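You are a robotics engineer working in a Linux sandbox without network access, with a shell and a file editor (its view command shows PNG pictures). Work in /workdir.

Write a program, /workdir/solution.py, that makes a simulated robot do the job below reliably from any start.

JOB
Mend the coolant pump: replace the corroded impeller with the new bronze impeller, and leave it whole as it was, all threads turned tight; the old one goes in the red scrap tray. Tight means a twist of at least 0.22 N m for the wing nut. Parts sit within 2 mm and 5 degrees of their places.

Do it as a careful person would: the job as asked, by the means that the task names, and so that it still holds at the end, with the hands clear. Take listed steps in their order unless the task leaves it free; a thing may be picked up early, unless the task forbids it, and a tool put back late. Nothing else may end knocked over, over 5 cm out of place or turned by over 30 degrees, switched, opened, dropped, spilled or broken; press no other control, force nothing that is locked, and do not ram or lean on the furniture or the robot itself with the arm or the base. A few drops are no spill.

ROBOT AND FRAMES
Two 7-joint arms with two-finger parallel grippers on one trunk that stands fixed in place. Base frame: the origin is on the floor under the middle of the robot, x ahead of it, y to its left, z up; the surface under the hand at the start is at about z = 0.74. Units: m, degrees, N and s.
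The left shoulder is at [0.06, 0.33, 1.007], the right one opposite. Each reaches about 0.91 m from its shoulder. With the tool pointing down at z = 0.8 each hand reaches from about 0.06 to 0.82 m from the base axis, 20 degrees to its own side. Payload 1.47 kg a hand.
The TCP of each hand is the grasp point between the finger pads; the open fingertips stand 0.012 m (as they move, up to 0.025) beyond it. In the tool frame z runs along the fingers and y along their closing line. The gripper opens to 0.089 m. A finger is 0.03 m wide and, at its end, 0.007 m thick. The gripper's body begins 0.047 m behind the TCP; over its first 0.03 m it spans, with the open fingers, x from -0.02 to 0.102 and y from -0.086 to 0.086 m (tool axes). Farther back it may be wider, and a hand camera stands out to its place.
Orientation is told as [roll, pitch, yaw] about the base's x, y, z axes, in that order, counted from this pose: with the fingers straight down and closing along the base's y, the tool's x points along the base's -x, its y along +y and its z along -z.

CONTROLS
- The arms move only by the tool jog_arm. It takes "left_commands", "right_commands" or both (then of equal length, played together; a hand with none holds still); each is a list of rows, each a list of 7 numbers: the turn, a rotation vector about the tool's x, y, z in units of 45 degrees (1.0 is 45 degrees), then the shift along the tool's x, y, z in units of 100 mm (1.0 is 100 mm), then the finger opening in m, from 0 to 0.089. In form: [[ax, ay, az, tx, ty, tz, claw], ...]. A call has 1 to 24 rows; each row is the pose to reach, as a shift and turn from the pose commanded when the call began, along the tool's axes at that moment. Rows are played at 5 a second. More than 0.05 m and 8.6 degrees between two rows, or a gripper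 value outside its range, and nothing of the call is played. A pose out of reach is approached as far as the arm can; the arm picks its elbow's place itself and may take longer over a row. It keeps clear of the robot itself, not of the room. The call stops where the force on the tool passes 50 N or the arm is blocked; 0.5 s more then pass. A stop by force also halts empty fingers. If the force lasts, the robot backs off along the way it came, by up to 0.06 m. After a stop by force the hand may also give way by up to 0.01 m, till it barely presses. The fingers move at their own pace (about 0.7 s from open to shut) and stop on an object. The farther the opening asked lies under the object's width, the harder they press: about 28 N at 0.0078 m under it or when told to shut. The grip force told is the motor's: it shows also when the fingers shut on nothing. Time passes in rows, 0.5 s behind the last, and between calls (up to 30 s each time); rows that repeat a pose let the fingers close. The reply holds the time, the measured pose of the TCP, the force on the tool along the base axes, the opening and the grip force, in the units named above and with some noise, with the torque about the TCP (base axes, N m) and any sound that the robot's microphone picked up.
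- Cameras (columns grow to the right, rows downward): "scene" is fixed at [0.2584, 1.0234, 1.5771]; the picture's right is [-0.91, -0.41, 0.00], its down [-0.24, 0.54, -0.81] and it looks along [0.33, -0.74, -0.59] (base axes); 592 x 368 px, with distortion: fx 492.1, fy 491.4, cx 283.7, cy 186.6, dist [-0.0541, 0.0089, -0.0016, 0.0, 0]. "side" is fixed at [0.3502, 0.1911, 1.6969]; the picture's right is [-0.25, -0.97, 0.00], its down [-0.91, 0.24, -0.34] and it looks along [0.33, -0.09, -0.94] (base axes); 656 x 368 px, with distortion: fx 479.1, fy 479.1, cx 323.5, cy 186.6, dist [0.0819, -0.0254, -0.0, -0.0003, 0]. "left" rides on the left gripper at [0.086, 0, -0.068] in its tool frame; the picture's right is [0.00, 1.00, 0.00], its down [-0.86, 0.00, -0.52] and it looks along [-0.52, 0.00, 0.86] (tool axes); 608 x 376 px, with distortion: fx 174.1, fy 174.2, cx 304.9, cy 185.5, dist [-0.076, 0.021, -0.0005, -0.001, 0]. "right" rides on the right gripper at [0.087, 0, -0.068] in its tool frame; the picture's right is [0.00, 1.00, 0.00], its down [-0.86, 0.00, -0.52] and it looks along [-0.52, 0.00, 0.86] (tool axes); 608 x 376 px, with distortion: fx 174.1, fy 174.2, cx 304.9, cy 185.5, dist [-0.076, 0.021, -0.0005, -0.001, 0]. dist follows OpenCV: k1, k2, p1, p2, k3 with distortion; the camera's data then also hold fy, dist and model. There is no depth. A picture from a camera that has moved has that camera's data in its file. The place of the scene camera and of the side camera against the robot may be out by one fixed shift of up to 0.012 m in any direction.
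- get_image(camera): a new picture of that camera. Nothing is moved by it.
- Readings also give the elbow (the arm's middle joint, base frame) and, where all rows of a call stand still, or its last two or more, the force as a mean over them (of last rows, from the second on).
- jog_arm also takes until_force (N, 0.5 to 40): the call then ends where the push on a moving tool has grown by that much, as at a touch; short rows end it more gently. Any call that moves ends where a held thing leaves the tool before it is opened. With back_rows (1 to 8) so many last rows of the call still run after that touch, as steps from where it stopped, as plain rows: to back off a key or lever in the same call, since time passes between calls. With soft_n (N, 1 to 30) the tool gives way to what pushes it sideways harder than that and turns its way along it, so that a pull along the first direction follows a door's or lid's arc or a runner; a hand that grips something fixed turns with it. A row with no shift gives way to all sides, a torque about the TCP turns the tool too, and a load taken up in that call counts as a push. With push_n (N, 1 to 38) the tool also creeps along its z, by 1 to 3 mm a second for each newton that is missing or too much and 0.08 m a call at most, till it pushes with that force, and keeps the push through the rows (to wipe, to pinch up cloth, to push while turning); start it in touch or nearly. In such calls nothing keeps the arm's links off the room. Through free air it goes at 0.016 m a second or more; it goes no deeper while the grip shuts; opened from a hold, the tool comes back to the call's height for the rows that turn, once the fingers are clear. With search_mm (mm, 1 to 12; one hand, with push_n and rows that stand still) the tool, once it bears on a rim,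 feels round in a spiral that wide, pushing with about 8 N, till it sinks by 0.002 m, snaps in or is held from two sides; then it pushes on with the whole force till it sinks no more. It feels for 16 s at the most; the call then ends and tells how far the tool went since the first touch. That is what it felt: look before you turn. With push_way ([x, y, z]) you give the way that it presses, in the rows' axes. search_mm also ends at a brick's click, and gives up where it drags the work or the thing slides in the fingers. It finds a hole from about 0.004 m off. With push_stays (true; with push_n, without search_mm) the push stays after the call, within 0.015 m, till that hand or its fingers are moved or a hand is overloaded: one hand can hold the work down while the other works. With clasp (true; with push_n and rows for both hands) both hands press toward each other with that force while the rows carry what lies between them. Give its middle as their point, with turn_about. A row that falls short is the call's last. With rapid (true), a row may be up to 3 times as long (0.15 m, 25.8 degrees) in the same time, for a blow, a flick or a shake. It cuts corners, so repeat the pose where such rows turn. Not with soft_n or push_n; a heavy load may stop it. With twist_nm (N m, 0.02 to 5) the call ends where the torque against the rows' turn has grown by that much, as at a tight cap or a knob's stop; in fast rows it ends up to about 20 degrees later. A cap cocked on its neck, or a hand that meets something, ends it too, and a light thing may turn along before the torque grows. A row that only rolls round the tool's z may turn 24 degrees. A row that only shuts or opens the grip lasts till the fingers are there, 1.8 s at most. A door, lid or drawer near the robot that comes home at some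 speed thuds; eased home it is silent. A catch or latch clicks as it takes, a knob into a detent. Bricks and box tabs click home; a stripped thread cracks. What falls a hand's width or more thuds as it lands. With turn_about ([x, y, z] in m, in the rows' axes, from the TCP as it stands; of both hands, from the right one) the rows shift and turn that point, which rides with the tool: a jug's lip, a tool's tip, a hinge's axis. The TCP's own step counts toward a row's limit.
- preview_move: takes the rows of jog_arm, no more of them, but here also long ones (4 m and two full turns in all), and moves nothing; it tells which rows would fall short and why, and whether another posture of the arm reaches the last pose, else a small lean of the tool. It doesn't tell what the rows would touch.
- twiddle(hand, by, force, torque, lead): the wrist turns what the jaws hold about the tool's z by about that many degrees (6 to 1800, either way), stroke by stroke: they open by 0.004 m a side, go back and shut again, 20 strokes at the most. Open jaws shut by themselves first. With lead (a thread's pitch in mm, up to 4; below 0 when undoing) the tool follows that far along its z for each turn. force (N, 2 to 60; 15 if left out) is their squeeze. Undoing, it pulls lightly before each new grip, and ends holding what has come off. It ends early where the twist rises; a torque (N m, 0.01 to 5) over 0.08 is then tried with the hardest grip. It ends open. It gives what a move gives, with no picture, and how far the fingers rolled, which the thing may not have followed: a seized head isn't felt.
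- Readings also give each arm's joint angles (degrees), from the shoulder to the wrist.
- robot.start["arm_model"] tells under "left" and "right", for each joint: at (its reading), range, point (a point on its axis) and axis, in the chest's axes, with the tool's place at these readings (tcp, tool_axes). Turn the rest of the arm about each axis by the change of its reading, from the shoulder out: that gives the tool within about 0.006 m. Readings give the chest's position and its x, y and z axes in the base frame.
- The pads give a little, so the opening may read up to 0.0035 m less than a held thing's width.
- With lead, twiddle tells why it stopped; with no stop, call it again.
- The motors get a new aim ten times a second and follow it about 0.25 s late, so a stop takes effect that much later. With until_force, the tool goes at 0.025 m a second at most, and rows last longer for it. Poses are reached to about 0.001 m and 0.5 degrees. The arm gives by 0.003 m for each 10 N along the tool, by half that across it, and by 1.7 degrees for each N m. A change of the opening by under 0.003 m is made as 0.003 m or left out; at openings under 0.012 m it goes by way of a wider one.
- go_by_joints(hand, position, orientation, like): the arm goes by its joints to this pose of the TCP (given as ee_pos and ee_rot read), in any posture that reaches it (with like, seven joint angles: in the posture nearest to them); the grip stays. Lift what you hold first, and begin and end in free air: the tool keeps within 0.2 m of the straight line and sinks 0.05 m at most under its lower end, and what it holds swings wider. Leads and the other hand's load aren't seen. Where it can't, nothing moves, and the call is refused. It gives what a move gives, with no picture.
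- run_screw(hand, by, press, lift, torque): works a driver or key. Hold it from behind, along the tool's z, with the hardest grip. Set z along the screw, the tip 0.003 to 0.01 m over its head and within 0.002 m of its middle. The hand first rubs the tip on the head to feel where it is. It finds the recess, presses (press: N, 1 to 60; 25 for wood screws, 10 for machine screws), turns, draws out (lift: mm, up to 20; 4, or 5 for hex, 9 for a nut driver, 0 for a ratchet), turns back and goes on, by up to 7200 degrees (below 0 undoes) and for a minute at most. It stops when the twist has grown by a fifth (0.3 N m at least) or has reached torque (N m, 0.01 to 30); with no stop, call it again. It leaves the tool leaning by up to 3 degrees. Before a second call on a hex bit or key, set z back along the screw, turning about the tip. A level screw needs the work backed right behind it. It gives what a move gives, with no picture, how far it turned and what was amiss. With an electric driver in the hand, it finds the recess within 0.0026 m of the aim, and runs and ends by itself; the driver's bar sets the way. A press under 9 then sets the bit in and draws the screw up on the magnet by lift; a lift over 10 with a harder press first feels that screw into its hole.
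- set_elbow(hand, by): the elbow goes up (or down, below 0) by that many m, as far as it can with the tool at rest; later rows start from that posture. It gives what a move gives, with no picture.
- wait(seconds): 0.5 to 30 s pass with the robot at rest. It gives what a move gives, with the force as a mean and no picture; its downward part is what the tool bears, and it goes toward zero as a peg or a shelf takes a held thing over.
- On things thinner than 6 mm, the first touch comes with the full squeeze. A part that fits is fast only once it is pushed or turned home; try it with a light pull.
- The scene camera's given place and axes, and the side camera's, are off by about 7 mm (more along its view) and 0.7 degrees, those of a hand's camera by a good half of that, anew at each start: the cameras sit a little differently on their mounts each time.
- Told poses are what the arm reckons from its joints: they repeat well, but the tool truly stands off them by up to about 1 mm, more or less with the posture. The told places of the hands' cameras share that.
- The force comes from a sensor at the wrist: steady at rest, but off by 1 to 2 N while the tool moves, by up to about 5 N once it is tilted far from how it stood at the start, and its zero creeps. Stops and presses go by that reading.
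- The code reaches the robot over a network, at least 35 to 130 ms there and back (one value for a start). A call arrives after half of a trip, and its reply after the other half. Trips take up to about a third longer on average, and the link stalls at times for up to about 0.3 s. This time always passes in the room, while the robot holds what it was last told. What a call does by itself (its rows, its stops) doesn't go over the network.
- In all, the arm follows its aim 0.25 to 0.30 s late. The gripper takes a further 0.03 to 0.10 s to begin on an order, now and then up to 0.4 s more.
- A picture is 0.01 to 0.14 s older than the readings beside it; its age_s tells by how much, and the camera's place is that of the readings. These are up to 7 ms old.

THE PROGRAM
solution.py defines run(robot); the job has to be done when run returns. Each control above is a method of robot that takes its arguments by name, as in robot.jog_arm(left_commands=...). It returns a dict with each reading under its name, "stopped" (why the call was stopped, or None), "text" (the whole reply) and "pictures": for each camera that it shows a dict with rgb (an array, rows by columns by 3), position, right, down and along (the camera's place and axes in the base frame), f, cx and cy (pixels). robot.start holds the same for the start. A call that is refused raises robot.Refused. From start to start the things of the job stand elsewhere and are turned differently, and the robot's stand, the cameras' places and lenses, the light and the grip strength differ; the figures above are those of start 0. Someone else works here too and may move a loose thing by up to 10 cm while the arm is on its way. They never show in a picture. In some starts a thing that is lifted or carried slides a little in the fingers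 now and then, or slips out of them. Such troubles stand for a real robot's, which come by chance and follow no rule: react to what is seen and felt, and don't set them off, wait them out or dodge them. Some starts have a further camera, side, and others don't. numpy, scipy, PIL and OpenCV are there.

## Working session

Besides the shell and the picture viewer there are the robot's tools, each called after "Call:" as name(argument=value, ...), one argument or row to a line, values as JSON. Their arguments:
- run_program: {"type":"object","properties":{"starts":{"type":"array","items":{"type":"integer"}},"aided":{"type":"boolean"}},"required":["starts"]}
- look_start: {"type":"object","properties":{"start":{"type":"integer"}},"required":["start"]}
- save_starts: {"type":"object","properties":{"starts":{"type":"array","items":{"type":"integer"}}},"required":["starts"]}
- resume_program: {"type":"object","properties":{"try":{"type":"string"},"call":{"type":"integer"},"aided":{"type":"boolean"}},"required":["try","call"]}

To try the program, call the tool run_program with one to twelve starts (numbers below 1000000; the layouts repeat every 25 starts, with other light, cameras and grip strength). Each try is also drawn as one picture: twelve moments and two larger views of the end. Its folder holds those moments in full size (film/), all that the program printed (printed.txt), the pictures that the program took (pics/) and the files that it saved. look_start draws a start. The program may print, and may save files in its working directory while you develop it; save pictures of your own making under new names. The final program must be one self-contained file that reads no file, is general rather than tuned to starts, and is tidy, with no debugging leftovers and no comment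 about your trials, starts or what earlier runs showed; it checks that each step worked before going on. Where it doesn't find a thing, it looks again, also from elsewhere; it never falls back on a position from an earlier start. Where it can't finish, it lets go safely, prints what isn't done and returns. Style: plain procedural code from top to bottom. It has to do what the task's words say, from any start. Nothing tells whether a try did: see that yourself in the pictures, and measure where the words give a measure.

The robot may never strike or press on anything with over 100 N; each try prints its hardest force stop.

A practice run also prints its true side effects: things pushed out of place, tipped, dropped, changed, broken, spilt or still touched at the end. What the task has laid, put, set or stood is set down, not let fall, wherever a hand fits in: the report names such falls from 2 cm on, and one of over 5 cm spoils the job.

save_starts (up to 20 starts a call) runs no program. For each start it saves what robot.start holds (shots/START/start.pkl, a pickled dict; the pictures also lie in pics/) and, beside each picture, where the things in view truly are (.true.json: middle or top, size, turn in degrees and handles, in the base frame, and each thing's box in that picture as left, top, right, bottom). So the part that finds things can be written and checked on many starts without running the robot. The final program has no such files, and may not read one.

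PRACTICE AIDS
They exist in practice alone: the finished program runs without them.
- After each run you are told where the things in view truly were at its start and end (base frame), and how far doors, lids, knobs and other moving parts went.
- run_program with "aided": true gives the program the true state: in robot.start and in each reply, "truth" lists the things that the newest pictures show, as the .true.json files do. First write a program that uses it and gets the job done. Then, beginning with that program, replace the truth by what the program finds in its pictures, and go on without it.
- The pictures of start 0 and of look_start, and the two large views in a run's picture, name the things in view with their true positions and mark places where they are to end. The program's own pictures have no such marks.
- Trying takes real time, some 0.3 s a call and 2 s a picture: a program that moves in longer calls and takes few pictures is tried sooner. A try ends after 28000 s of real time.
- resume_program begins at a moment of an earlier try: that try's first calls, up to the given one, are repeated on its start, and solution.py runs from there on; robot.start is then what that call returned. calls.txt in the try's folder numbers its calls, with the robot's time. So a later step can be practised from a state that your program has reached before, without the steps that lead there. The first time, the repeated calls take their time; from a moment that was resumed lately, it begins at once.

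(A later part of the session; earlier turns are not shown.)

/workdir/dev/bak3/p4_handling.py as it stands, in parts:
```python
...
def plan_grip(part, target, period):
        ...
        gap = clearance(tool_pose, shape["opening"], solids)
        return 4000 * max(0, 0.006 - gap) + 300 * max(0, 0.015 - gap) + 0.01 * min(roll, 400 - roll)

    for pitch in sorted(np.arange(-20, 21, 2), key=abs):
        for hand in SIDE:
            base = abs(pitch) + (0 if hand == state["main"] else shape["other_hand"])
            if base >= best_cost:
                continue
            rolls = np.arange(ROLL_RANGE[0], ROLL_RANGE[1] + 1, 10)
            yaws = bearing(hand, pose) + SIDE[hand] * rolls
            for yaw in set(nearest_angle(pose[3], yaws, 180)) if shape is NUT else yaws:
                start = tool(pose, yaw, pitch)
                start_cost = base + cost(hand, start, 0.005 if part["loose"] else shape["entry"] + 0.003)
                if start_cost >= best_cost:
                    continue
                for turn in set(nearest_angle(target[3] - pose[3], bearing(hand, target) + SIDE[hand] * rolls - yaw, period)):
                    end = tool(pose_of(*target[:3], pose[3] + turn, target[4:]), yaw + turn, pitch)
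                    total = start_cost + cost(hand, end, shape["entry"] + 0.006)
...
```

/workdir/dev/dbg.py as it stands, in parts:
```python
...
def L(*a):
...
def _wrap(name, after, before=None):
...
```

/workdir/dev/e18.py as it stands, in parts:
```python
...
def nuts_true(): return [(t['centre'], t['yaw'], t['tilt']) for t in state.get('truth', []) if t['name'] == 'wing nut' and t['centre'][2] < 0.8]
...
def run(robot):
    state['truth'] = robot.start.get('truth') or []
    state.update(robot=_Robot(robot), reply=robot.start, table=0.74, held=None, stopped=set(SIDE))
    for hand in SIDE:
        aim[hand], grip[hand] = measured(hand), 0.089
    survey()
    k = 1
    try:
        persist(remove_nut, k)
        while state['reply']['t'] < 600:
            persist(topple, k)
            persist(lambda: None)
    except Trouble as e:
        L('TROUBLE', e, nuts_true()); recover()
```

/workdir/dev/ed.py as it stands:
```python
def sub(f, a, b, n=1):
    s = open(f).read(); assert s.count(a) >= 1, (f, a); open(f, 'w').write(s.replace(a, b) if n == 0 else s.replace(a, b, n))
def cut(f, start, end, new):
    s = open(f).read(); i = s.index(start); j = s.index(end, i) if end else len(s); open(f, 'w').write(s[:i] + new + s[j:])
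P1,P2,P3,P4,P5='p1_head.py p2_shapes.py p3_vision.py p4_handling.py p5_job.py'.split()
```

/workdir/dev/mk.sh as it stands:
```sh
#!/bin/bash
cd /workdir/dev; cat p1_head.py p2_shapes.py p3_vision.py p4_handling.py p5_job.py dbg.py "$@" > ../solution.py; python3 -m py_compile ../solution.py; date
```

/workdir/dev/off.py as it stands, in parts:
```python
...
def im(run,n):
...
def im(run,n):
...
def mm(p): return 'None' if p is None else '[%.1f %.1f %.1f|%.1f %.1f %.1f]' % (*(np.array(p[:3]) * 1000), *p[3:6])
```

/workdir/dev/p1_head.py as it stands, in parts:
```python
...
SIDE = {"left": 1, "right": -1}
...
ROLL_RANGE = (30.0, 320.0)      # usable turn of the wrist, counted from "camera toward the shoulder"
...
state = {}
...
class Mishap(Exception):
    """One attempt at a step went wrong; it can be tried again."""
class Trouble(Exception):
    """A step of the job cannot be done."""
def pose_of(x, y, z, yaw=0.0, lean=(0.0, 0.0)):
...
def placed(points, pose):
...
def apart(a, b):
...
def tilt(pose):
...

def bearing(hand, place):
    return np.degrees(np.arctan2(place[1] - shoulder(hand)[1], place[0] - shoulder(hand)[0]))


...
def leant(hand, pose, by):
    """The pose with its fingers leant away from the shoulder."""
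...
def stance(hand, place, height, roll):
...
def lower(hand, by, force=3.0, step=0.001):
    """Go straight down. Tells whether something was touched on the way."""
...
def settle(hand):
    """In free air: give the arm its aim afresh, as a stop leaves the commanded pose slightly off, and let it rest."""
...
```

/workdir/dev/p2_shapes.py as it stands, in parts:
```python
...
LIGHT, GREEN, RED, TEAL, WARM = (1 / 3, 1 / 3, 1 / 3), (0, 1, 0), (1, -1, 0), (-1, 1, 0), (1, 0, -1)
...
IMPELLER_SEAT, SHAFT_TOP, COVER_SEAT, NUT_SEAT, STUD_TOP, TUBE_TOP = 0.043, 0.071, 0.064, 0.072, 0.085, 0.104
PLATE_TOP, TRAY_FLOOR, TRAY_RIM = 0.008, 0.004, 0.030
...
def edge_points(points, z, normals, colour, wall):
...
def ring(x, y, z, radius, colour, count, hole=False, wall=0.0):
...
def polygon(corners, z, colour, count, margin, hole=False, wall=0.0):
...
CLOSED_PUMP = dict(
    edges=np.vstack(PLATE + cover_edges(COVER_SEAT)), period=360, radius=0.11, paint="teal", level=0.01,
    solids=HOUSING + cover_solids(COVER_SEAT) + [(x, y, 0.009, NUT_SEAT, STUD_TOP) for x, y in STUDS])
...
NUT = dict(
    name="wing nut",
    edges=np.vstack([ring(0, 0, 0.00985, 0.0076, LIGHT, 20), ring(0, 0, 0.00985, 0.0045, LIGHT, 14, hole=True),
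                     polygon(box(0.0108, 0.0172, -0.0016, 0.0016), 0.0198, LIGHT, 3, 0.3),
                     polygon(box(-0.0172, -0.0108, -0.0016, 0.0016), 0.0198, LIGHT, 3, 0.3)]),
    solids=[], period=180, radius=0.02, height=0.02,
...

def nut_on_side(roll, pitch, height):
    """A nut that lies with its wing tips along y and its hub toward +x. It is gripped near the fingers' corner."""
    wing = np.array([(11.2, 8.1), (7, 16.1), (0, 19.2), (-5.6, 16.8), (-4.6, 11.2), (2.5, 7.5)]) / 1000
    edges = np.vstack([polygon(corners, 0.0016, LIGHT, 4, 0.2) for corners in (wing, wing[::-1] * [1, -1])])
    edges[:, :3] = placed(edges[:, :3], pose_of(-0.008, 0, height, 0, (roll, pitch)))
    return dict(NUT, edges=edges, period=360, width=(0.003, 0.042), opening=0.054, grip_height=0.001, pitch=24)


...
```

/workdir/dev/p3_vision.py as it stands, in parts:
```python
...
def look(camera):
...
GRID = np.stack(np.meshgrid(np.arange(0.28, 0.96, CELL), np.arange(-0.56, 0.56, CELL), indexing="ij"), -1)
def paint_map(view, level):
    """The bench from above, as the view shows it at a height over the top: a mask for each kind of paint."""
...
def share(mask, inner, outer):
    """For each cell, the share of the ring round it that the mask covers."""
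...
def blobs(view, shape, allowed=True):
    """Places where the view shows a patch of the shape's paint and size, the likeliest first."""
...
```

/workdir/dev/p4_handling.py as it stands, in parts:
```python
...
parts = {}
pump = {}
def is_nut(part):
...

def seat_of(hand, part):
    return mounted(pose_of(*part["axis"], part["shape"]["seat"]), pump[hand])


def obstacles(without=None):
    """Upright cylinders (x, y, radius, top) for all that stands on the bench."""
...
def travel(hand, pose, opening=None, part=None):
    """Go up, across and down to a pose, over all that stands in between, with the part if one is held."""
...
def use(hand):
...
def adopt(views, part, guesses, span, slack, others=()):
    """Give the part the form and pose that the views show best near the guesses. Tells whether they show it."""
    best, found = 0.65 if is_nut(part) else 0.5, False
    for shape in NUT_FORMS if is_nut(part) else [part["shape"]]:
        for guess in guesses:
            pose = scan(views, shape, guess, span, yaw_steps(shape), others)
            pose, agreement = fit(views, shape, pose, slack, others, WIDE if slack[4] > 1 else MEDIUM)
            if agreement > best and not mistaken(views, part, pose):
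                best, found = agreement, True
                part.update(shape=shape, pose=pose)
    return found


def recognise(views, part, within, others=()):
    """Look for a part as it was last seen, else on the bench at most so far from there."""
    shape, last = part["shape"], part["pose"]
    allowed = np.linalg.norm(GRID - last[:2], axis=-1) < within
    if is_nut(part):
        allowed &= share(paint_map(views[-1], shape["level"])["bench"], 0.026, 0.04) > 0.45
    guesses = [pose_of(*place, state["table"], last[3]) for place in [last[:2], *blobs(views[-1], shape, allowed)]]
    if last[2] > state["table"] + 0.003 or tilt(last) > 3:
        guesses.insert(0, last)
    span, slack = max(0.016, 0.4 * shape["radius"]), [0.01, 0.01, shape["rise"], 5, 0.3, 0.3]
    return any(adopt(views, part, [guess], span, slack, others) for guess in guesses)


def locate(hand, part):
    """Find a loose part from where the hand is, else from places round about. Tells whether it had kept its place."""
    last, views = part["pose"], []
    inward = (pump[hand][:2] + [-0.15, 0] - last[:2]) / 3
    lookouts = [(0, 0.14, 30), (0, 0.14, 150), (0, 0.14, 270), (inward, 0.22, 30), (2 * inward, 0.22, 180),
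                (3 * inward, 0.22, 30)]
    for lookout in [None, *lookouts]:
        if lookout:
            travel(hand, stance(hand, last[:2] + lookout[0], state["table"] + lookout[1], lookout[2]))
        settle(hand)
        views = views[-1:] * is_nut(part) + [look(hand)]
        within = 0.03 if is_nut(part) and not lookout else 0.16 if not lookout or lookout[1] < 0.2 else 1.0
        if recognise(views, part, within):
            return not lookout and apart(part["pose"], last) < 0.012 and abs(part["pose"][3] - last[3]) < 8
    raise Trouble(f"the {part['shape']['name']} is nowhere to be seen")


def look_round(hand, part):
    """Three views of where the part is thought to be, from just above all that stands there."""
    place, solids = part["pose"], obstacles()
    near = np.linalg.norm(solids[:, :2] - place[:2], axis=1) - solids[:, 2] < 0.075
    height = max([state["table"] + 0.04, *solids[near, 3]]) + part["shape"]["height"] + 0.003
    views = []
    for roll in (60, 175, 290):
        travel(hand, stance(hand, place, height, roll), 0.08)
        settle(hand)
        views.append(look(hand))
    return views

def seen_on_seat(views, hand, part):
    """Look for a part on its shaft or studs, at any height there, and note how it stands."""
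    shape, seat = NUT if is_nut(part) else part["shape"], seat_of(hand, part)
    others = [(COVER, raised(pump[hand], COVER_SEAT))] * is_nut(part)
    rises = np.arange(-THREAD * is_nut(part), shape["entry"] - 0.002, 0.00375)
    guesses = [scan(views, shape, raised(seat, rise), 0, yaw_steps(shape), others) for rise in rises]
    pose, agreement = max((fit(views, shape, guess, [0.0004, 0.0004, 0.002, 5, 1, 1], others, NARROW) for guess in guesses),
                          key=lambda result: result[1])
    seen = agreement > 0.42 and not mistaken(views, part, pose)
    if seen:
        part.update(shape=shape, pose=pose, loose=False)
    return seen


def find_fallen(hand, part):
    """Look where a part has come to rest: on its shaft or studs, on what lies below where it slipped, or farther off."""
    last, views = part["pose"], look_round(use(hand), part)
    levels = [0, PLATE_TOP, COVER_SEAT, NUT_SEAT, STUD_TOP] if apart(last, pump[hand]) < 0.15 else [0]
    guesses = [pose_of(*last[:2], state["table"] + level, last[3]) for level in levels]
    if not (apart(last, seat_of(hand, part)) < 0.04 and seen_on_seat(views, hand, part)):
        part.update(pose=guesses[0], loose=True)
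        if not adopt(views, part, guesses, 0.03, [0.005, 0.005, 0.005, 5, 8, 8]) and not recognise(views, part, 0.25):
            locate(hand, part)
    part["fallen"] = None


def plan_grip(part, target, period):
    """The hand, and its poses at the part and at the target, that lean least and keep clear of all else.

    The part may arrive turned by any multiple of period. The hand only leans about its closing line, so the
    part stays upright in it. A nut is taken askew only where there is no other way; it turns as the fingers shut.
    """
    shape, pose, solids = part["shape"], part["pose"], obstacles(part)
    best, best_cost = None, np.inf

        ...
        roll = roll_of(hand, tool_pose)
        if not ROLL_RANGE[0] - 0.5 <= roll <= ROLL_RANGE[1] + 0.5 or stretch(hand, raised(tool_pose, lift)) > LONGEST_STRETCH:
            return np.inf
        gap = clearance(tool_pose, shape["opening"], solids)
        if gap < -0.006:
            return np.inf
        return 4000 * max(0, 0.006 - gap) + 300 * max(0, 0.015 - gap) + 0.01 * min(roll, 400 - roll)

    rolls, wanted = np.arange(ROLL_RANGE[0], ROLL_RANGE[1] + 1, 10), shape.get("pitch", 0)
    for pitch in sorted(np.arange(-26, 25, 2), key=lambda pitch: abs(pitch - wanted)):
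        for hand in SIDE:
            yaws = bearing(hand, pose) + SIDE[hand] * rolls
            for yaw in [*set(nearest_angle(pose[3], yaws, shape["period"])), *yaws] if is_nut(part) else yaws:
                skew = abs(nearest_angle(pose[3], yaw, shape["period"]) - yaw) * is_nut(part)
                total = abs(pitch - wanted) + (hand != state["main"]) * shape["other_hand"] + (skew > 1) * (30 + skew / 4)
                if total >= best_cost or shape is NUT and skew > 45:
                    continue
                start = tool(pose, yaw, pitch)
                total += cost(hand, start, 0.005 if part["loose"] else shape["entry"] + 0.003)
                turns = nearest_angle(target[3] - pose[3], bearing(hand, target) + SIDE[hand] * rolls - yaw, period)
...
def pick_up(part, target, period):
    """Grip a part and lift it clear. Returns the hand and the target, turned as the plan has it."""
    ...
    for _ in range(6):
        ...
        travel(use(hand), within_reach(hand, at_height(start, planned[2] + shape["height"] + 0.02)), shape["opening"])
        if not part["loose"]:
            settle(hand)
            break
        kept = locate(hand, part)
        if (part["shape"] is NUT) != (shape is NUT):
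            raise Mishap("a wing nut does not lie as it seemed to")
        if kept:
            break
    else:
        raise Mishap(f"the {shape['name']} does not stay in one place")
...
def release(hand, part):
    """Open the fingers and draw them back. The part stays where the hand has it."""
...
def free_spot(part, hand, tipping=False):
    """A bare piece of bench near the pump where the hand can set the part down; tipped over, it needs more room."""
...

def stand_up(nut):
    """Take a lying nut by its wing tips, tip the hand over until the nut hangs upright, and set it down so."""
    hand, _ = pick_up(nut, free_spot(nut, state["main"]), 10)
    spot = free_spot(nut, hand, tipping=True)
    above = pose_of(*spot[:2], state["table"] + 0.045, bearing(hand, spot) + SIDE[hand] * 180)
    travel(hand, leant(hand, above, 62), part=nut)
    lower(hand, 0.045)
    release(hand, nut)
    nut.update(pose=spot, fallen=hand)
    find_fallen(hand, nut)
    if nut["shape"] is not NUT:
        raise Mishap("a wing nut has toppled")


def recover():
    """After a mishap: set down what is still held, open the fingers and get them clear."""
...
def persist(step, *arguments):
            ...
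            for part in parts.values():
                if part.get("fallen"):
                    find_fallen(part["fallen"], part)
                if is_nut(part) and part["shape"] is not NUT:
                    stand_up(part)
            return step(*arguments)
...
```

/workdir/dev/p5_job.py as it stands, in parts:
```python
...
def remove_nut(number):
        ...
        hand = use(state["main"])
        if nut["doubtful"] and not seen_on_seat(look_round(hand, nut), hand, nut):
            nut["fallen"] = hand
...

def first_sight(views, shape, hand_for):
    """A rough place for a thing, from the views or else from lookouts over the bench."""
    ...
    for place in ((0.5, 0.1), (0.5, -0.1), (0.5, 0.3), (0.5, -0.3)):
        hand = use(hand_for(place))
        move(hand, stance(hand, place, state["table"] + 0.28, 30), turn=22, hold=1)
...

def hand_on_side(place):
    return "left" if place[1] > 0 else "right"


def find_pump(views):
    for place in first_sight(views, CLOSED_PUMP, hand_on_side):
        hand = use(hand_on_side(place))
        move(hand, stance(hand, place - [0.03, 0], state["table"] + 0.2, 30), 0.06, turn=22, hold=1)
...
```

View /workdir/v/a.png

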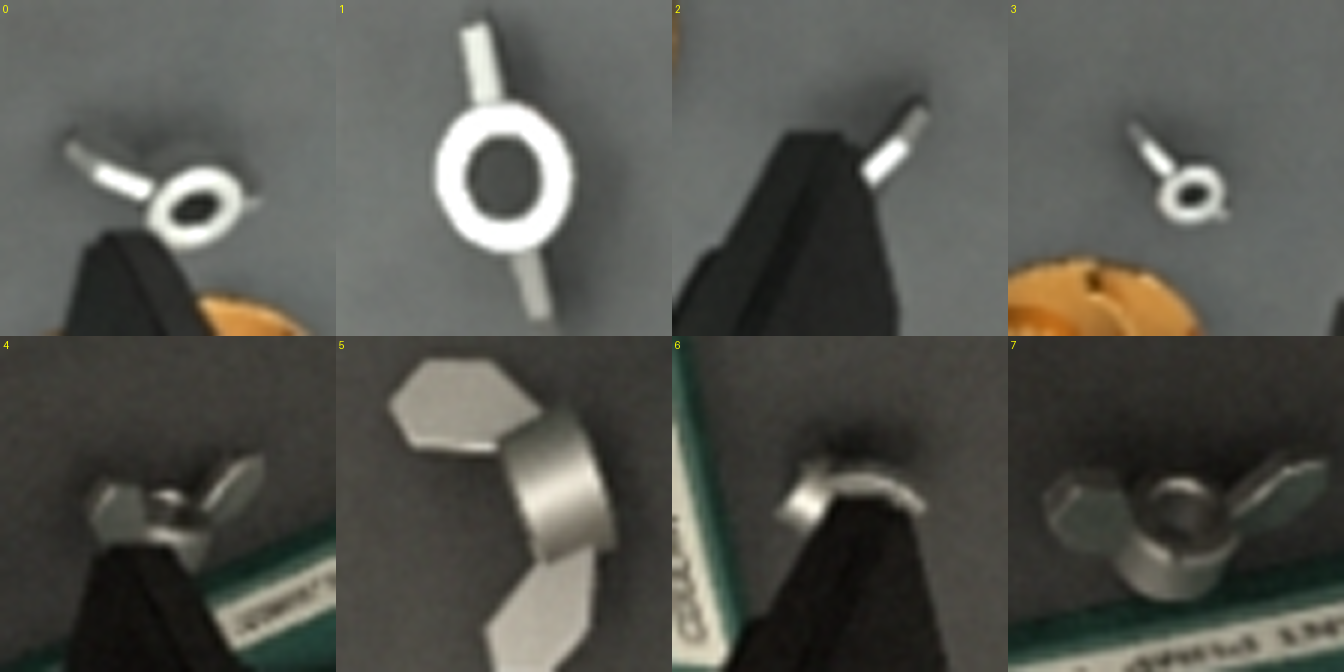

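```bash
cd /workdir/dev; mkdir -p bak4; cp p?_*.py bak4/; cat > /tmp/e.py <<'E'
exec(open('ed.py').read())
cut(P2, '\n\n\ndef nut_on_side', None, '''

def lying_nut(edges):
    """A nut with its wing tips along y and its hub up or toward +x. It is gripped by these tips, right on the bench."""
    return dict(NUT, edges=np.vstack(edges), period=360, width=(0.003, 0.042), opening=0.054, grip_height=-0.003)


def wings(roll, pitch, height):
    corners = np.array([(11.2, 8.1), (7, 16.1), (0, 19.2), (-5.6, 16.8), (-4.6, 11.2), (2.5, 7.5)]) / 1000
    edges = np.vstack([polygon(wing, 0.0016, LIGHT, 4, 0.2) for wing in (corners, corners[::-1] * [1, -1])])
    edges[:, :3] = placed(edges[:, :3], pose_of(0, 0, height, 0, (roll, pitch)))
    return edges


NUT_FORMS = [NUT, lying_nut([wings(17, 0, 0.008)]), lying_nut([wings(-17, 0, 0.008)]), lying_nut([wings(0, -30, 0.0046)]),
             lying_nut([ring(0, 0, 0.0198, 0.0078, LIGHT, 20), ring(0, 0, 0.0198, 0.0045, LIGHT, 14, hole=True),
                        *[edge_points([(0.0016 * side, y)], 0.021 - 0.525 * abs(y), [(side, 0)], LIGHT, 0)
                          for side in (1, -1) for y in (-0.015, -0.013, -0.011, 0.011, 0.013, 0.015)]])]
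''')
sub(P4, 'for shape in NUT_FORMS if is_nut(part) else [part["shape"]]:', 'for shape in NUT_FORMS if is_nut(part) and len(views) > 1 else [part["shape"]]:')
cut(P4, 'def recognise(', 'def seen_on_seat', '''def recognise(views, part, within, others=()):
    """Look for a part as it was last seen, else on the bench at most so far from there."""
    shape, last = part["shape"], part["pose"]
    places = [last[:2]]
    for view in views:
        allowed = np.linalg.norm(GRID - last[:2], axis=-1) < within
        if is_nut(part):
            allowed &= share(paint_map(view, shape["level"])["bench"], 0.026, 0.04) > 0.45
        places += [place for place in blobs(view, shape, allowed) if min(apart(place, other) for other in places) > 0.01]
    guesses = [pose_of(*place, state["table"], last[3]) for place in places]
    if last[2] > state["table"] + 0.003 or tilt(last) > 3:
        guesses.insert(0, last)
    span, slack = max(0.016, 0.4 * shape["radius"]), [0.01, 0.01, shape["rise"], 5, 0.3, 0.3]
    return any(adopt(views, part, [guess], span, slack, others) for guess in guesses)


def look_round(hand, place, height):
    views = []
    for roll in (60, 175, 290):
        travel(hand, stance(hand, place, height, roll), 0.08)
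        settle(hand)
        views.append(look(hand))
    return views


def look_closely(hand, part):
    """Three views of where the part is thought to be, from just above all that stands there."""
    place, solids = part["pose"], obstacles()
    near = np.linalg.norm(solids[:, :2] - place[:2], axis=1) - solids[:, 2] < 0.075
    return look_round(hand, place, max([state["table"] + 0.04, *solids[near, 3]]) + part["shape"]["height"] + 0.003)


def locate(hand, part):
    """Find a loose part from where the hand is, else from places round about. Tells whether it had kept its place."""
    last = part["pose"]
    settle(hand)
    if recognise([look(hand)], part, 0.03 if is_nut(part) else 0.16):
        return apart(part["pose"], last) < 0.012 and abs(part["pose"][3] - last[3]) < 8
    inward = pump[hand][:2] - [0.15, 0] - last[:2]
    for way, height, within in ((0, 0.14, 0.16), (0.3, 0.2, 1), (0.6, 0.2, 1), (1, 0.2, 1)):
        if recognise(look_round(hand, last[:2] + way * inward, state["table"] + height), part, within):
            return False
    raise Trouble(f"the {part['shape']['name']} is nowhere to be seen")


''')
cut(P4, 'def find_fallen(', 'def plan_grip', '''def find_fallen(hand, part):
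    """Look where a part has come to rest: on its shaft or studs, on what lies below where it slipped, or farther off."""
    lean = 2 if is_nut(part) else 8
    for _ in range(3):
        last, views = part["pose"], look_closely(use(hand), part)
        if apart(last, seat_of(hand, part)) < 0.04 and seen_on_seat(views, hand, part):
            break
        levels = [0, PLATE_TOP, COVER_SEAT, NUT_SEAT, STUD_TOP] if apart(last, pump[hand]) < 0.15 else [0]
        guesses = [pose_of(*last[:2], state["table"] + level, last[3]) for level in levels]
        part.update(pose=guesses[0], loose=True)
        if adopt(views, part, guesses, 0.03, [0.005, 0.005, 0.005, 5, lean, lean]):
            if apart(part["pose"], last) < 0.015:
                break
        elif not recognise(views, part, 0.25):
            locate(hand, part)
    part["fallen"] = None


''')
sub(P4, '''    rolls, wanted = np.arange(ROLL_RANGE[0], ROLL_RANGE[1] + 1, 10), shape.get("pitch", 0)
    for pitch in sorted(np.arange(-26, 25, 2), key=lambda pitch: abs(pitch - wanted)):''', '''    rolls = np.arange(ROLL_RANGE[0], ROLL_RANGE[1] + 1, 10)
    for pitch in sorted(np.arange(-26, 25, 2), key=abs):''')
sub(P4, 'total = abs(pitch - wanted) +', 'total = abs(pitch) +')
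sub(P4, '''        if not part["loose"]:
            settle(hand)
            break
        kept = locate(hand, part)
        if (part["shape"] is NUT) != (shape is NUT):
            raise Mishap("a wing nut does not lie as it seemed to")
        if kept:
            break
''', '''        if not part["loose"] or is_lying(part):
            settle(hand)
            break
        if locate(hand, part):
            break
        if is_lying(part):
            raise Mishap("a wing nut has toppled")
''')
sub(P4, '''def seat_of(''', '''def is_lying(part):
    return is_nut(part) and part["shape"] is not NUT


def seat_of(''')
cut(P4, 'def stand_up(', 'def recover', '''def stand_up(nut):
    """Take a lying nut by its wing tips, tip the hand over until the nut hangs upright, and set it down so."""
    hand, _ = pick_up(nut, free_spot(nut, state["main"]), 10)
    spot = free_spot(nut, hand, tipping=True)
    above = pose_of(*spot[:2], state["table"] + 0.045, bearing(hand, spot) + SIDE[hand] * 180)
    travel(hand, leant(hand, above, 62), part=nut)
    lower(hand, 0.045)
    release(hand, nut)
    find_fallen(hand, nut)
    if is_lying(nut):
        raise Mishap("a wing nut does not stand yet")


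''')
sub(P4, '''                if part.get("fallen"):
                    find_fallen(part["fallen"], part)
                if is_nut(part) and part["shape"] is not NUT:
                    stand_up(part)''', '''                if part.get("fallen") or is_lying(part):
                    find_fallen(part.get("fallen") or hand_on_side(part["pose"]), part)
                if is_lying(part):
                    stand_up(part)''')
sub(P5, 'look_round(hand, nut)', 'look_closely(hand, nut)', 0)
sub(P5, '''def hand_on_side(place):
    return "left" if place[1] > 0 else "right"


''', '')
sub(P1, '''def bearing(''', '''def hand_on_side(place):
    return "left" if place[1] > 0 else "right"


def bearing(''')
sub(P5, 'def first_sight(views, shape, hand_for):', 'def first_sight(views, shape):')
sub(P5, 'use(hand_for(place))', 'use(hand_on_side(place))')
sub(P5, 'first_sight(views, CLOSED_PUMP, hand_on_side)', 'first_sight(views, CLOSED_PUMP)')
E
python3 /tmp/e.py
cat >> e18.py <<'E'
_wrap('set_fingers', lambda r, b, hand, o: L('   TRUE', nuts_true()))
_wrap('lower', lambda r, b, hand, *a, **k: L('   TRUE', nuts_true()))
_wrap('travel', lambda r, b, hand, *a, **k: k.get('part') and L('   TRUE travel', nuts_true()))
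E
sed -i "s/\['t'\] < 600/['t'] < 900/" e18.py
cat > /tmp/v.py <<'E'
import sys; sys.path.insert(0,'/workdir/dev')
import off
from off import *
_fit=off.fit
def f2(views,shape,*a,**k):
    r=_fit(views,shape,*a,**k); print('   ',[i for i,f in enumerate(NUT_FORMS) if f is shape],mm(r[0]),'%.2f'%r[1]); return r
off.fit=f2
for run,ns,p in (('025_start2',(23,24,25),[0.533,0.165]),('025_start3',(11,12,13),[0.558,-0.068])):
    V=[im(run,n) for n in ns]; state['main']=V[0]['camera']
    print(adopt(V,parts[1],[pose_of(*p,state['table'])],0.03,[0.005,0.005,0.005,5,2,2]))
E
python3 /tmp/v.py; ./mk.sh e18.py
```

```text
    [0] [532.0 164.9 747.4|61.6 2.3 3.3] 0.72
    [1] [541.2 148.7 738.1|63.7 0.1 0.2] 0.16
    [2] [538.9 150.9 740.5|-163.6 -0.1 0.0] 0.18
    [3] [563.2 170.7 738.0|-96.5 -0.0 -0.2] 0.36
    [4] [533.0 164.6 738.6|-28.6 0.3 -1.4] 0.97
True
    [0] [589.1 -67.9 732.4|-53.4 -0.3 -0.7] 0.22
    [1] [557.2 -68.5 733.4|141.2 -2.0 2.9] 0.28
    [2] [555.1 -66.2 739.0|-35.4 -0.6 -0.5] 0.99
    [3] [555.6 -66.4 739.2|-39.5 -1.2 0.6] 0.51
    [4] [555.5 -74.1 739.5|100.7 0.8 0.1] 0.24
True
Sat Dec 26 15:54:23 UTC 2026
```

Call:
run_program(
  starts=[0,1,2,3,4,5],
  aided=true,
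)

```text
start 0: the program ran to its end; ended at 425 s after 180 calls; force stops 0; side effects: none; picture: runs/026_start0/film.png
truly, at the start (base frame, m): bronze impeller middle [0.712, 0.372, 0.754], turned -107.0 degrees; pump cover middle [0.671, 0.13, 0.824], turned -90.0 degrees; wing nut middle [0.726, 0.13, 0.822], turned -90.0 degrees; wing nut middle [0.627, 0.187, 0.822], turned -90.0 degrees; wing nut middle [0.627, 0.073, 0.822], turned -90.0 degrees; corroded impeller middle [0.66, 0.13, 0.797], turned -90.0 degrees; scrap top [0.677, -0.083, 0.744], turned -102.0 degrees
truly, at the end (base frame, m): bronze impeller middle [0.712, 0.372, 0.754], turned -107.0 degrees; pump cover middle [0.672, 0.13, 0.824], turned -90.0 degrees; wing nut middle [0.726, 0.13, 0.822], turned -90.0 degrees; wing nut middle [0.592, 0.075, 0.754], turned 165.0 degrees; wing nut middle [0.627, 0.073, 0.822], turned -90.0 degrees; corroded impeller middle [0.66, 0.13, 0.797], turned -90.0 degrees; scrap top [0.677, -0.083, 0.744], turned -102.0 degrees; red scrap tray middle [0.677, -0.083, 0.755], turned -102.0 degrees

start 1: the program ran to its end; ended at 402 s after 172 calls; force stops 1, the hardest at 50 N; side effects: none; picture: runs/026_start1/film.png
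truly, at the start (base frame, m): bronze impeller middle [0.637, 0.302, 0.754], turned -11.0 degrees; pump cover middle [0.671, 0.13, 0.824], turned -90.0 degrees; wing nut middle [0.726, 0.13, 0.822], turned -90.0 degrees; wing nut middle [0.627, 0.187, 0.822], turned -90.0 degrees; wing nut middle [0.627, 0.073, 0.822], turned -90.0 degrees; corroded impeller middle [0.66, 0.13, 0.797], turned -90.0 degrees; scrap top [0.589, -0.033, 0.744], turned -83.0 degrees; red scrap tray middle [0.589, -0.033, 0.755], turned -83.0 degrees
truly, at the end (base frame, m): bronze impeller middle [0.637, 0.302, 0.754], turned -11.0 degrees; pump cover middle [0.672, 0.13, 0.824], turned -90.0 degrees; wing nut middle [0.726, 0.13, 0.822], turned -90.0 degrees; wing nut middle [0.575, 0.169, 0.75], turned -111.0 degrees; wing nut middle [0.627, 0.073, 0.822], turned -90.0 degrees; corroded impeller middle [0.66, 0.13, 0.797], turned -90.0 degrees; scrap top [0.589, -0.033, 0.744], turned -83.0 degrees; red scrap tray middle [0.589, -0.033, 0.755], turned -83.0 degrees; leaflet middle [0.891, 0.12, 0.873], turned -89.0 degrees
the wing nut slipped out of the fingers; trying again
the wing nut slipped out of the fingers; trying again

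start 2: the program ran to its end; ended at 260 s after 106 calls; force stops 0; side effects: none; picture: runs/026_start2/film.png
truly, at the start (base frame, m): bronze impeller middle [0.612, 0.16, 0.754], turned -44.0 degrees; pump cover middle [0.622, -0.02, 0.824], turned -90.0 degrees; wing nut middle [0.676, -0.02, 0.822], turned -90.0 degrees; wing nut middle [0.577, 0.037, 0.822], turned -90.0 degrees; wing nut middle [0.577, -0.077, 0.822], turned -90.0 degrees; corroded impeller middle [0.61, -0.02, 0.797], turned -90.0 degrees; scrap top [0.71, -0.244, 0.744], turned -96.0 degrees; red scrap tray middle [0.71, -0.244, 0.755], turned -96.0 degrees
truly, at the end (base frame, m): bronze impeller middle [0.612, 0.16, 0.754], turned -44.0 degrees; pump cover middle [0.622, -0.02, 0.824], turned -90.0 degrees; wing nut middle [0.676, -0.02, 0.822], turned -90.0 degrees; wing nut middle [0.527, 0.051, 0.75], turned -99.0 degrees; wing nut middle [0.577, -0.077, 0.822], turned -90.0 degrees; corroded impeller middle [0.61, -0.02, 0.797], turned -90.0 degrees; scrap top [0.71, -0.244, 0.744], turned -96.0 degrees; red scrap tray middle [0.71, -0.244, 0.755], turned -96.0 degrees; leaflet middle [0.914, -0.076, 0.873], turned -92.0 degrees

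start 3: the program ran to its end; ended at 1059 s after 537 calls; force stops 0; side effects: none; picture: runs/026_start3/film.png
truly, at the start (base frame, m): bronze impeller middle [0.527, 0.133, 0.754], turned -95.0 degrees; pump cover middle [0.672, -0.07, 0.824], turned -90.0 degrees; wing nut middle [0.726, -0.07, 0.822], turned -90.0 degrees; wing nut middle [0.627, -0.013, 0.822], turned -90.0 degrees; wing nut middle [0.627, -0.127, 0.822], turned -90.0 degrees; corroded impeller middle [0.66, -0.07, 0.797], turned -90.0 degrees; scrap top [0.688, -0.251, 0.744], turned -95.0 degrees
truly, at the end (base frame, m): bronze impeller middle [0.499, 0.195, 0.754], turned -92.0 degrees; pump cover middle [0.672, -0.07, 0.824], turned -90.0 degrees; wing nut middle [0.726, -0.07, 0.822], turned -90.0 degrees; wing nut middle [0.456, -0.014, 0.75], turned 116.0 degrees; wing nut middle [0.627, -0.127, 0.822], turned -90.0 degrees; corroded impeller middle [0.66, -0.07, 0.797], turned -90.0 degrees; scrap top [0.688, -0.251, 0.744], turned -95.0 degrees; red scrap tray middle [0.688, -0.251, 0.755], turned -95.0 degrees
a wing nut does not stand yet; trying again
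a wing nut does not stand yet; trying again
a wing nut does not stand yet; trying again
a wing nut does not stand yet; trying again

start 4: the program ran to its end; ended at 1201 s after 649 calls; force stops 0; side effects: none; picture: runs/026_start4/film.png
truly, at the start (base frame, m): bronze impeller middle [0.737, -0.015, 0.754], turned -109.0 degrees; pump cover middle [0.622, -0.07, 0.824], turned -90.0 degrees; wing nut middle [0.676, -0.07, 0.822], turned -90.0 degrees; wing nut middle [0.577, -0.013, 0.822], turned -90.0 degrees; wing nut middle [0.577, -0.127, 0.822], turned -90.0 degrees; corroded impeller middle [0.61, -0.07, 0.797], turned -90.0 degrees; scrap top [0.638, -0.288, 0.744], turned -114.0 degrees; red scrap tray middle [0.638, -0.288, 0.755], turned -114.0 degrees
truly, at the end (base frame, m): bronze impeller middle [0.737, -0.015, 0.754], turned -109.0 degrees; pump cover middle [0.622, -0.07, 0.824], turned -90.0 degrees; wing nut middle [0.676, -0.07, 0.822], turned -90.0 degrees; wing nut middle [0.54, 0.07, 0.748], turned -2.0 degrees; wing nut middle [0.577, -0.127, 0.822], turned -90.0 degrees; corroded impeller middle [0.61, -0.07, 0.797], turned -90.0 degrees; scrap top [0.638, -0.288, 0.744], turned -114.0 degrees; red scrap tray middle [0.638, -0.288, 0.755], turned -114.0 degrees
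the wing nut slipped out of the fingers; trying again
the fingers met something beside the wing nut; trying again
the fingers met something beside the wing nut; trying again
the fingers met something beside the wing nut; trying again
the fingers met something beside the wing nut; trying again
the fingers met something beside the wing nut; trying again
the fingers met something beside the wing nut; trying again
the fingers met something beside the wing nut; trying again
the fingers met something beside the wing nut; trying again
the fingers met something beside the wing nut; trying again

start 5: the program ran to its end; ended at 1019 s after 494 calls; force stops 0; side effects: none; picture: runs/026_start5/film.png
truly, at the start (base frame, m): bronze impeller middle [0.706, 0.14, 0.754], turned -150.0 degrees; pump cover middle [0.672, -0.02, 0.824], turned -90.0 degrees; wing nut middle [0.726, -0.02, 0.822], turned -90.0 degrees; wing nut middle [0.627, 0.037, 0.822], turned -90.0 degrees; wing nut middle [0.627, -0.077, 0.822], turned -90.0 degrees; corroded impeller middle [0.66, -0.02, 0.797], turned -90.0 degrees; scrap top [0.681, -0.258, 0.744], turned -78.0 degrees
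truly, at the end (base frame, m): bronze impeller middle [0.706, 0.14, 0.754], turned -150.0 degrees; pump cover middle [0.672, -0.02, 0.824], turned -90.0 degrees; wing nut middle [0.726, -0.02, 0.822], turned -90.0 degrees; wing nut middle [0.452, 0.024, 0.75], turned -62.0 degrees; wing nut middle [0.627, -0.077, 0.822], turned -90.0 degrees; corroded impeller middle [0.66, -0.02, 0.797], turned -90.0 degrees; scrap top [0.681, -0.258, 0.744], turned -78.0 degrees; red scrap tray middle [0.681, -0.258, 0.755], turned -78.0 degrees
a wing nut does not stand yet; trying again
the fingers met something beside the wing nut; trying again
a wing nut does not stand yet; trying again
a wing nut does not stand yet; trying again
```

```bash
cd /workdir/runs; for s in 0 1 2 3; do echo == $s; grep -E "TOPPLED|STANDING|STOOD|TROUBLE|FOUND|fingers 0.000|TRUE" 026_start$s/log.txt | awk '/TOPPLED/{p=1} /STOOD/{print; p=0} p' | grep -v "TRUE \[\]" | cut -c1-150 | sed 's/np.float64//g; s/wing nut//; s/ T \[[^]]*\]//' | head -50; done
```

```text
== 0
 176.4 #84 TOPPLED
 424.5 #180   FOUND  [917.2 -237.1 740.7|2366.0 0.0 -0.0] True [([0.726, 0.13, 0.822], -90.0, 0)]
 424.5 #180 STANDING [917.2 -237.1 740.7|2366.0 0.0 -0.0] [3] [([0.592, 0.075, 0.754], 165.0, 162)]
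 424.5 #180 TROUBLE the  cannot be gripped where it lies [([0.592, 0.075, 0.754], 165.0, 162)]
== 1
 178.8 #84 TOPPLED
 209.0 #104   FOUND  [554.8 175.2 739.0|2447.0 -0.6 -0.6] True [([0.555, 0.169, 0.748], -163.0, 90)]
 209.0 #104 STANDING [554.8 175.2 739.0|2447.0 -0.6 -0.6] [1] [([0.555, 0.169, 0.748], -163.0, 90)]
 245.6 #110   fingers 0.000 l [555.8 177.0 743.7|12.8 2.6 -11.9] F [-0.5, 0.2, 2.4] o 0.0195 27.8
 245.6 #110    TRUE [([0.555, 0.176, 0.748], -167.0, 92)]
 249.8 #114    TRUE [([0.54, 0.171, 0.748], -118.0, 90)]
 300.1 #136   FOUND  [537.7 174.7 739.1|2491.1 -0.6 -0.6] True [([0.54, 0.171, 0.748], -118.0, 90)]
 300.1 #136 STANDING [537.7 174.7 739.1|2491.1 -0.6 -0.6] [1] [([0.54, 0.171, 0.748], -118.0, 90)]
 345.8 #145   fingers 0.000 r [538.1 176.0 739.9|-28.9 -0.2 -0.6] F [1.3, 2.2, 4.7] o 0.038 28.5
 345.8 #145    TRUE [([0.543, 0.173, 0.748], -121.0, 91)]
 350.8 #150    TRUE [([0.575, 0.169, 0.75], -111.0, 0)]
 401.6 #172   FOUND  [574.1 169.3 741.4|2409.2 -0.5 0.2] True [([0.575, 0.169, 0.75], -111.0, 0)]
 401.6 #172 TROUBLE the  cannot be gripped where it lies [([0.575, 0.169, 0.75], -111.0, 0)]
== 2
 179.3 #85 TOPPLED
 227.8 #104   FOUND  [525.5 50.7 737.7|2420.5 0.2 0.6] True [([0.527, 0.051, 0.75], -99.0, 0)]
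 227.8 #104 TROUBLE the  cannot be gripped where it lies [([0.527, 0.051, 0.75], -99.0, 0)]
 258.9 #105    TRUE [([0.527, 0.051, 0.75], -99.0, 0)]
== 3
 176.2 #84 TOPPLED
 206.3 #103   FOUND  [530.9 74.3 740.1|2478.6 -0.4 -0.4] True [([0.533, 0.072, 0.747], 49.0, 120)]
 206.3 #103 STANDING [530.9 74.3 740.1|2478.6 -0.4 -0.4] [3] [([0.533, 0.072, 0.747], 49.0, 120)]
 219.8 #109   fingers 0.000 r [530.9 74.4 739.8|-79.5 -0.0 -0.3] F [-1.9, -1.1, 6.0] o 0.0215 27.0
 219.8 #109    TRUE [([0.529, 0.074, 0.747], 100.0, 119)]
 226.0 #114    TRUE travel [([0.462, -0.006, 0.787], 38.0, 102)]
 233.1 #116    TRUE [([0.462, -0.006, 0.76], 37.0, 102)]
 234.3 #117    TRUE [([0.479, 0.006, 0.747], 30.0, 120)]
 260.2 #138   FOUND  [477.8 9.3 740.2|2460.0 0.1 0.1] True [([0.479, 0.006, 0.747], 30.0, 120)]
 267.1 #139    TRUE [([0.479, 0.006, 0.747], 30.0, 120)]
 284.2 #153   FOUND  [477.9 8.5 740.6|2460.8 -0.2 -0.3] True [([0.479, 0.006, 0.747], 30.0, 120)]
 284.2 #153 STANDING [477.9 8.5 740.6|2460.8 -0.2 -0.3] [3] [([0.479, 0.006, 0.747], 30.0, 120)]
 306.2 #161   fingers 0.000 r [478.4 8.7 739.1|-59.3 -0.3 -0.2] F [-0.7, -0.8, 4.4] o 0.0386 26.9
 306.2 #161    TRUE [([0.48, 0.006, 0.747], 30.0, 120)]
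 312.8 #166    TRUE travel [([0.461, -0.009, 0.785], -52.0, 57)]
 319.9 #168    TRUE [([0.462, -0.008, 0.759], -52.0, 57)]
 320.9 #169    TRUE [([0.455, -0.013, 0.75], -53.0, 0)]
 332.6 #181   FOUND  [455.1 -12.9 740.0|2286.4 -0.1 0.1] True [([0.455, -0.013, 0.75], -53.0, 0)]
 332.6 #181 STOOD [([0.455, -0.013, 0.75], -53.0, 0)]
 355.5 #194 TOPPLED
 387.5 #213   FOUND  [521.5 44.9 739.9|2121.7 -0.8 -0.8] True [([0.521, 0.045, 0.75], 52.0, 180)]
 387.5 #213 STANDING [521.5 44.9 739.9|2121.7 -0.8 -0.8] [4] [([0.521, 0.045, 0.75], 52.0, 180)]
 402.9 #219   fingers 0.000 r [522.0 45.1 739.4|-38.2 -0.7 -0.9] F [0.5, 0.0, 4.4] o 0.0386 26.5
 402.9 #219    TRUE [([0.521, 0.046, 0.75], 52.0, 180)]
 409.4 #224    TRUE travel [([0.461, -0.009, 0.79], -51.0, 117)]
 416.6 #226    TRUE [([0.461, -0.008, 0.763], -51.0, 117)]
 417.6 #227    TRUE [([0.481, 0.002, 0.747], -56.0, 120)]
 444.1 #248   FOUND  [484.5 3.6 740.2|2013.8 0.3 -1.1] True [([0.481, 0.002, 0.747], -56.0, 120)]
 451.8 #249    TRUE [([0.481, 0.002, 0.747], -56.0, 120)]
 469.7 #262   FOUND  [484.2 2.6 740.9|2014.0 -0.9 0.5] True [([0.481, 0.002, 0.747], -56.0, 120)]
 469.7 #262 STANDING [484.2 2.6 740.9|2014.0 -0.9 0.5] [3] [([0.481, 0.002, 0.747], -56.0, 120)]
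 491.8 #270   fingers 0.000 r [484.8 3.4 739.4|-145.8 -0.7 0.3] F [-0.2, 0.0, 2.6] o 0.0386 26.4
 491.8 #270    TRUE [([0.481, 0.002, 0.747], -55.0, 116)]
 497.6 #275    TRUE travel [([0.461, -0.008, 0.784], -48.0, 54)]
 504.7 #277    TRUE [([0.461, -0.009, 0.758], -48.0, 54)]
 505.7 #278    TRUE [([0.457, -0.012, 0.75], -40.0, 0)]
 516.9 #290   FOUND  [457.6 -11.7 740.1|1939.4 -0.1 0.2] True [([0.457, -0.012, 0.75], -40.0, 0)]
 516.9 #290 STOOD [([0.457, -0.012, 0.75], -40.0, 0)]
 541.1 #304 TOPPLED
 590.3 #324   FOUND  [569.1 3.4 739.1|1959.9 -1.0 -0.6] True [([0.565, 0.005, 0.748], 70.0, 90)]
 590.3 #324 STANDING [569.1 3.4 739.1|1959.9 -1.0 -0.6] [1] [([0.565, 0.005, 0.748], 70.0, 90)]
 628.3 #330   fingers 0.000 r [571.9 6.9 749.2|-200.0 -4.4 -13.1] F [2.0, 2.3, 13.3] o 0.0179 26.9
 628.3 #330    TRUE [([0.573, 0.01, 0.755], 110.0, 102)]
 637.3 #335    TRUE travel [([0.464, -0.004, 0.788], 108.0, 61)]
 645.6 #337    TRUE [([0.464, -0.004, 0.757], 108.0, 62)]
 646.8 #338    TRUE [([0.461, -0.017, 0.75], 94.0, 0)]
 675.0 #359   FOUND  [461.3 -16.9 739.7|2073.5 -0.1 0.3] True [([0.461, -0.017, 0.75], 94.0, 0)]
 675.0 #359 STOOD [([0.461, -0.017, 0.75], 94.0, 0)]
 698.3 #373 TOPPLED
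 747.9 #393   FOUND  [561.2 -26.9 738.8|2391.8 0.3 0.4] True [([0.561, -0.027, 0.75], -128.0, 0)]
```

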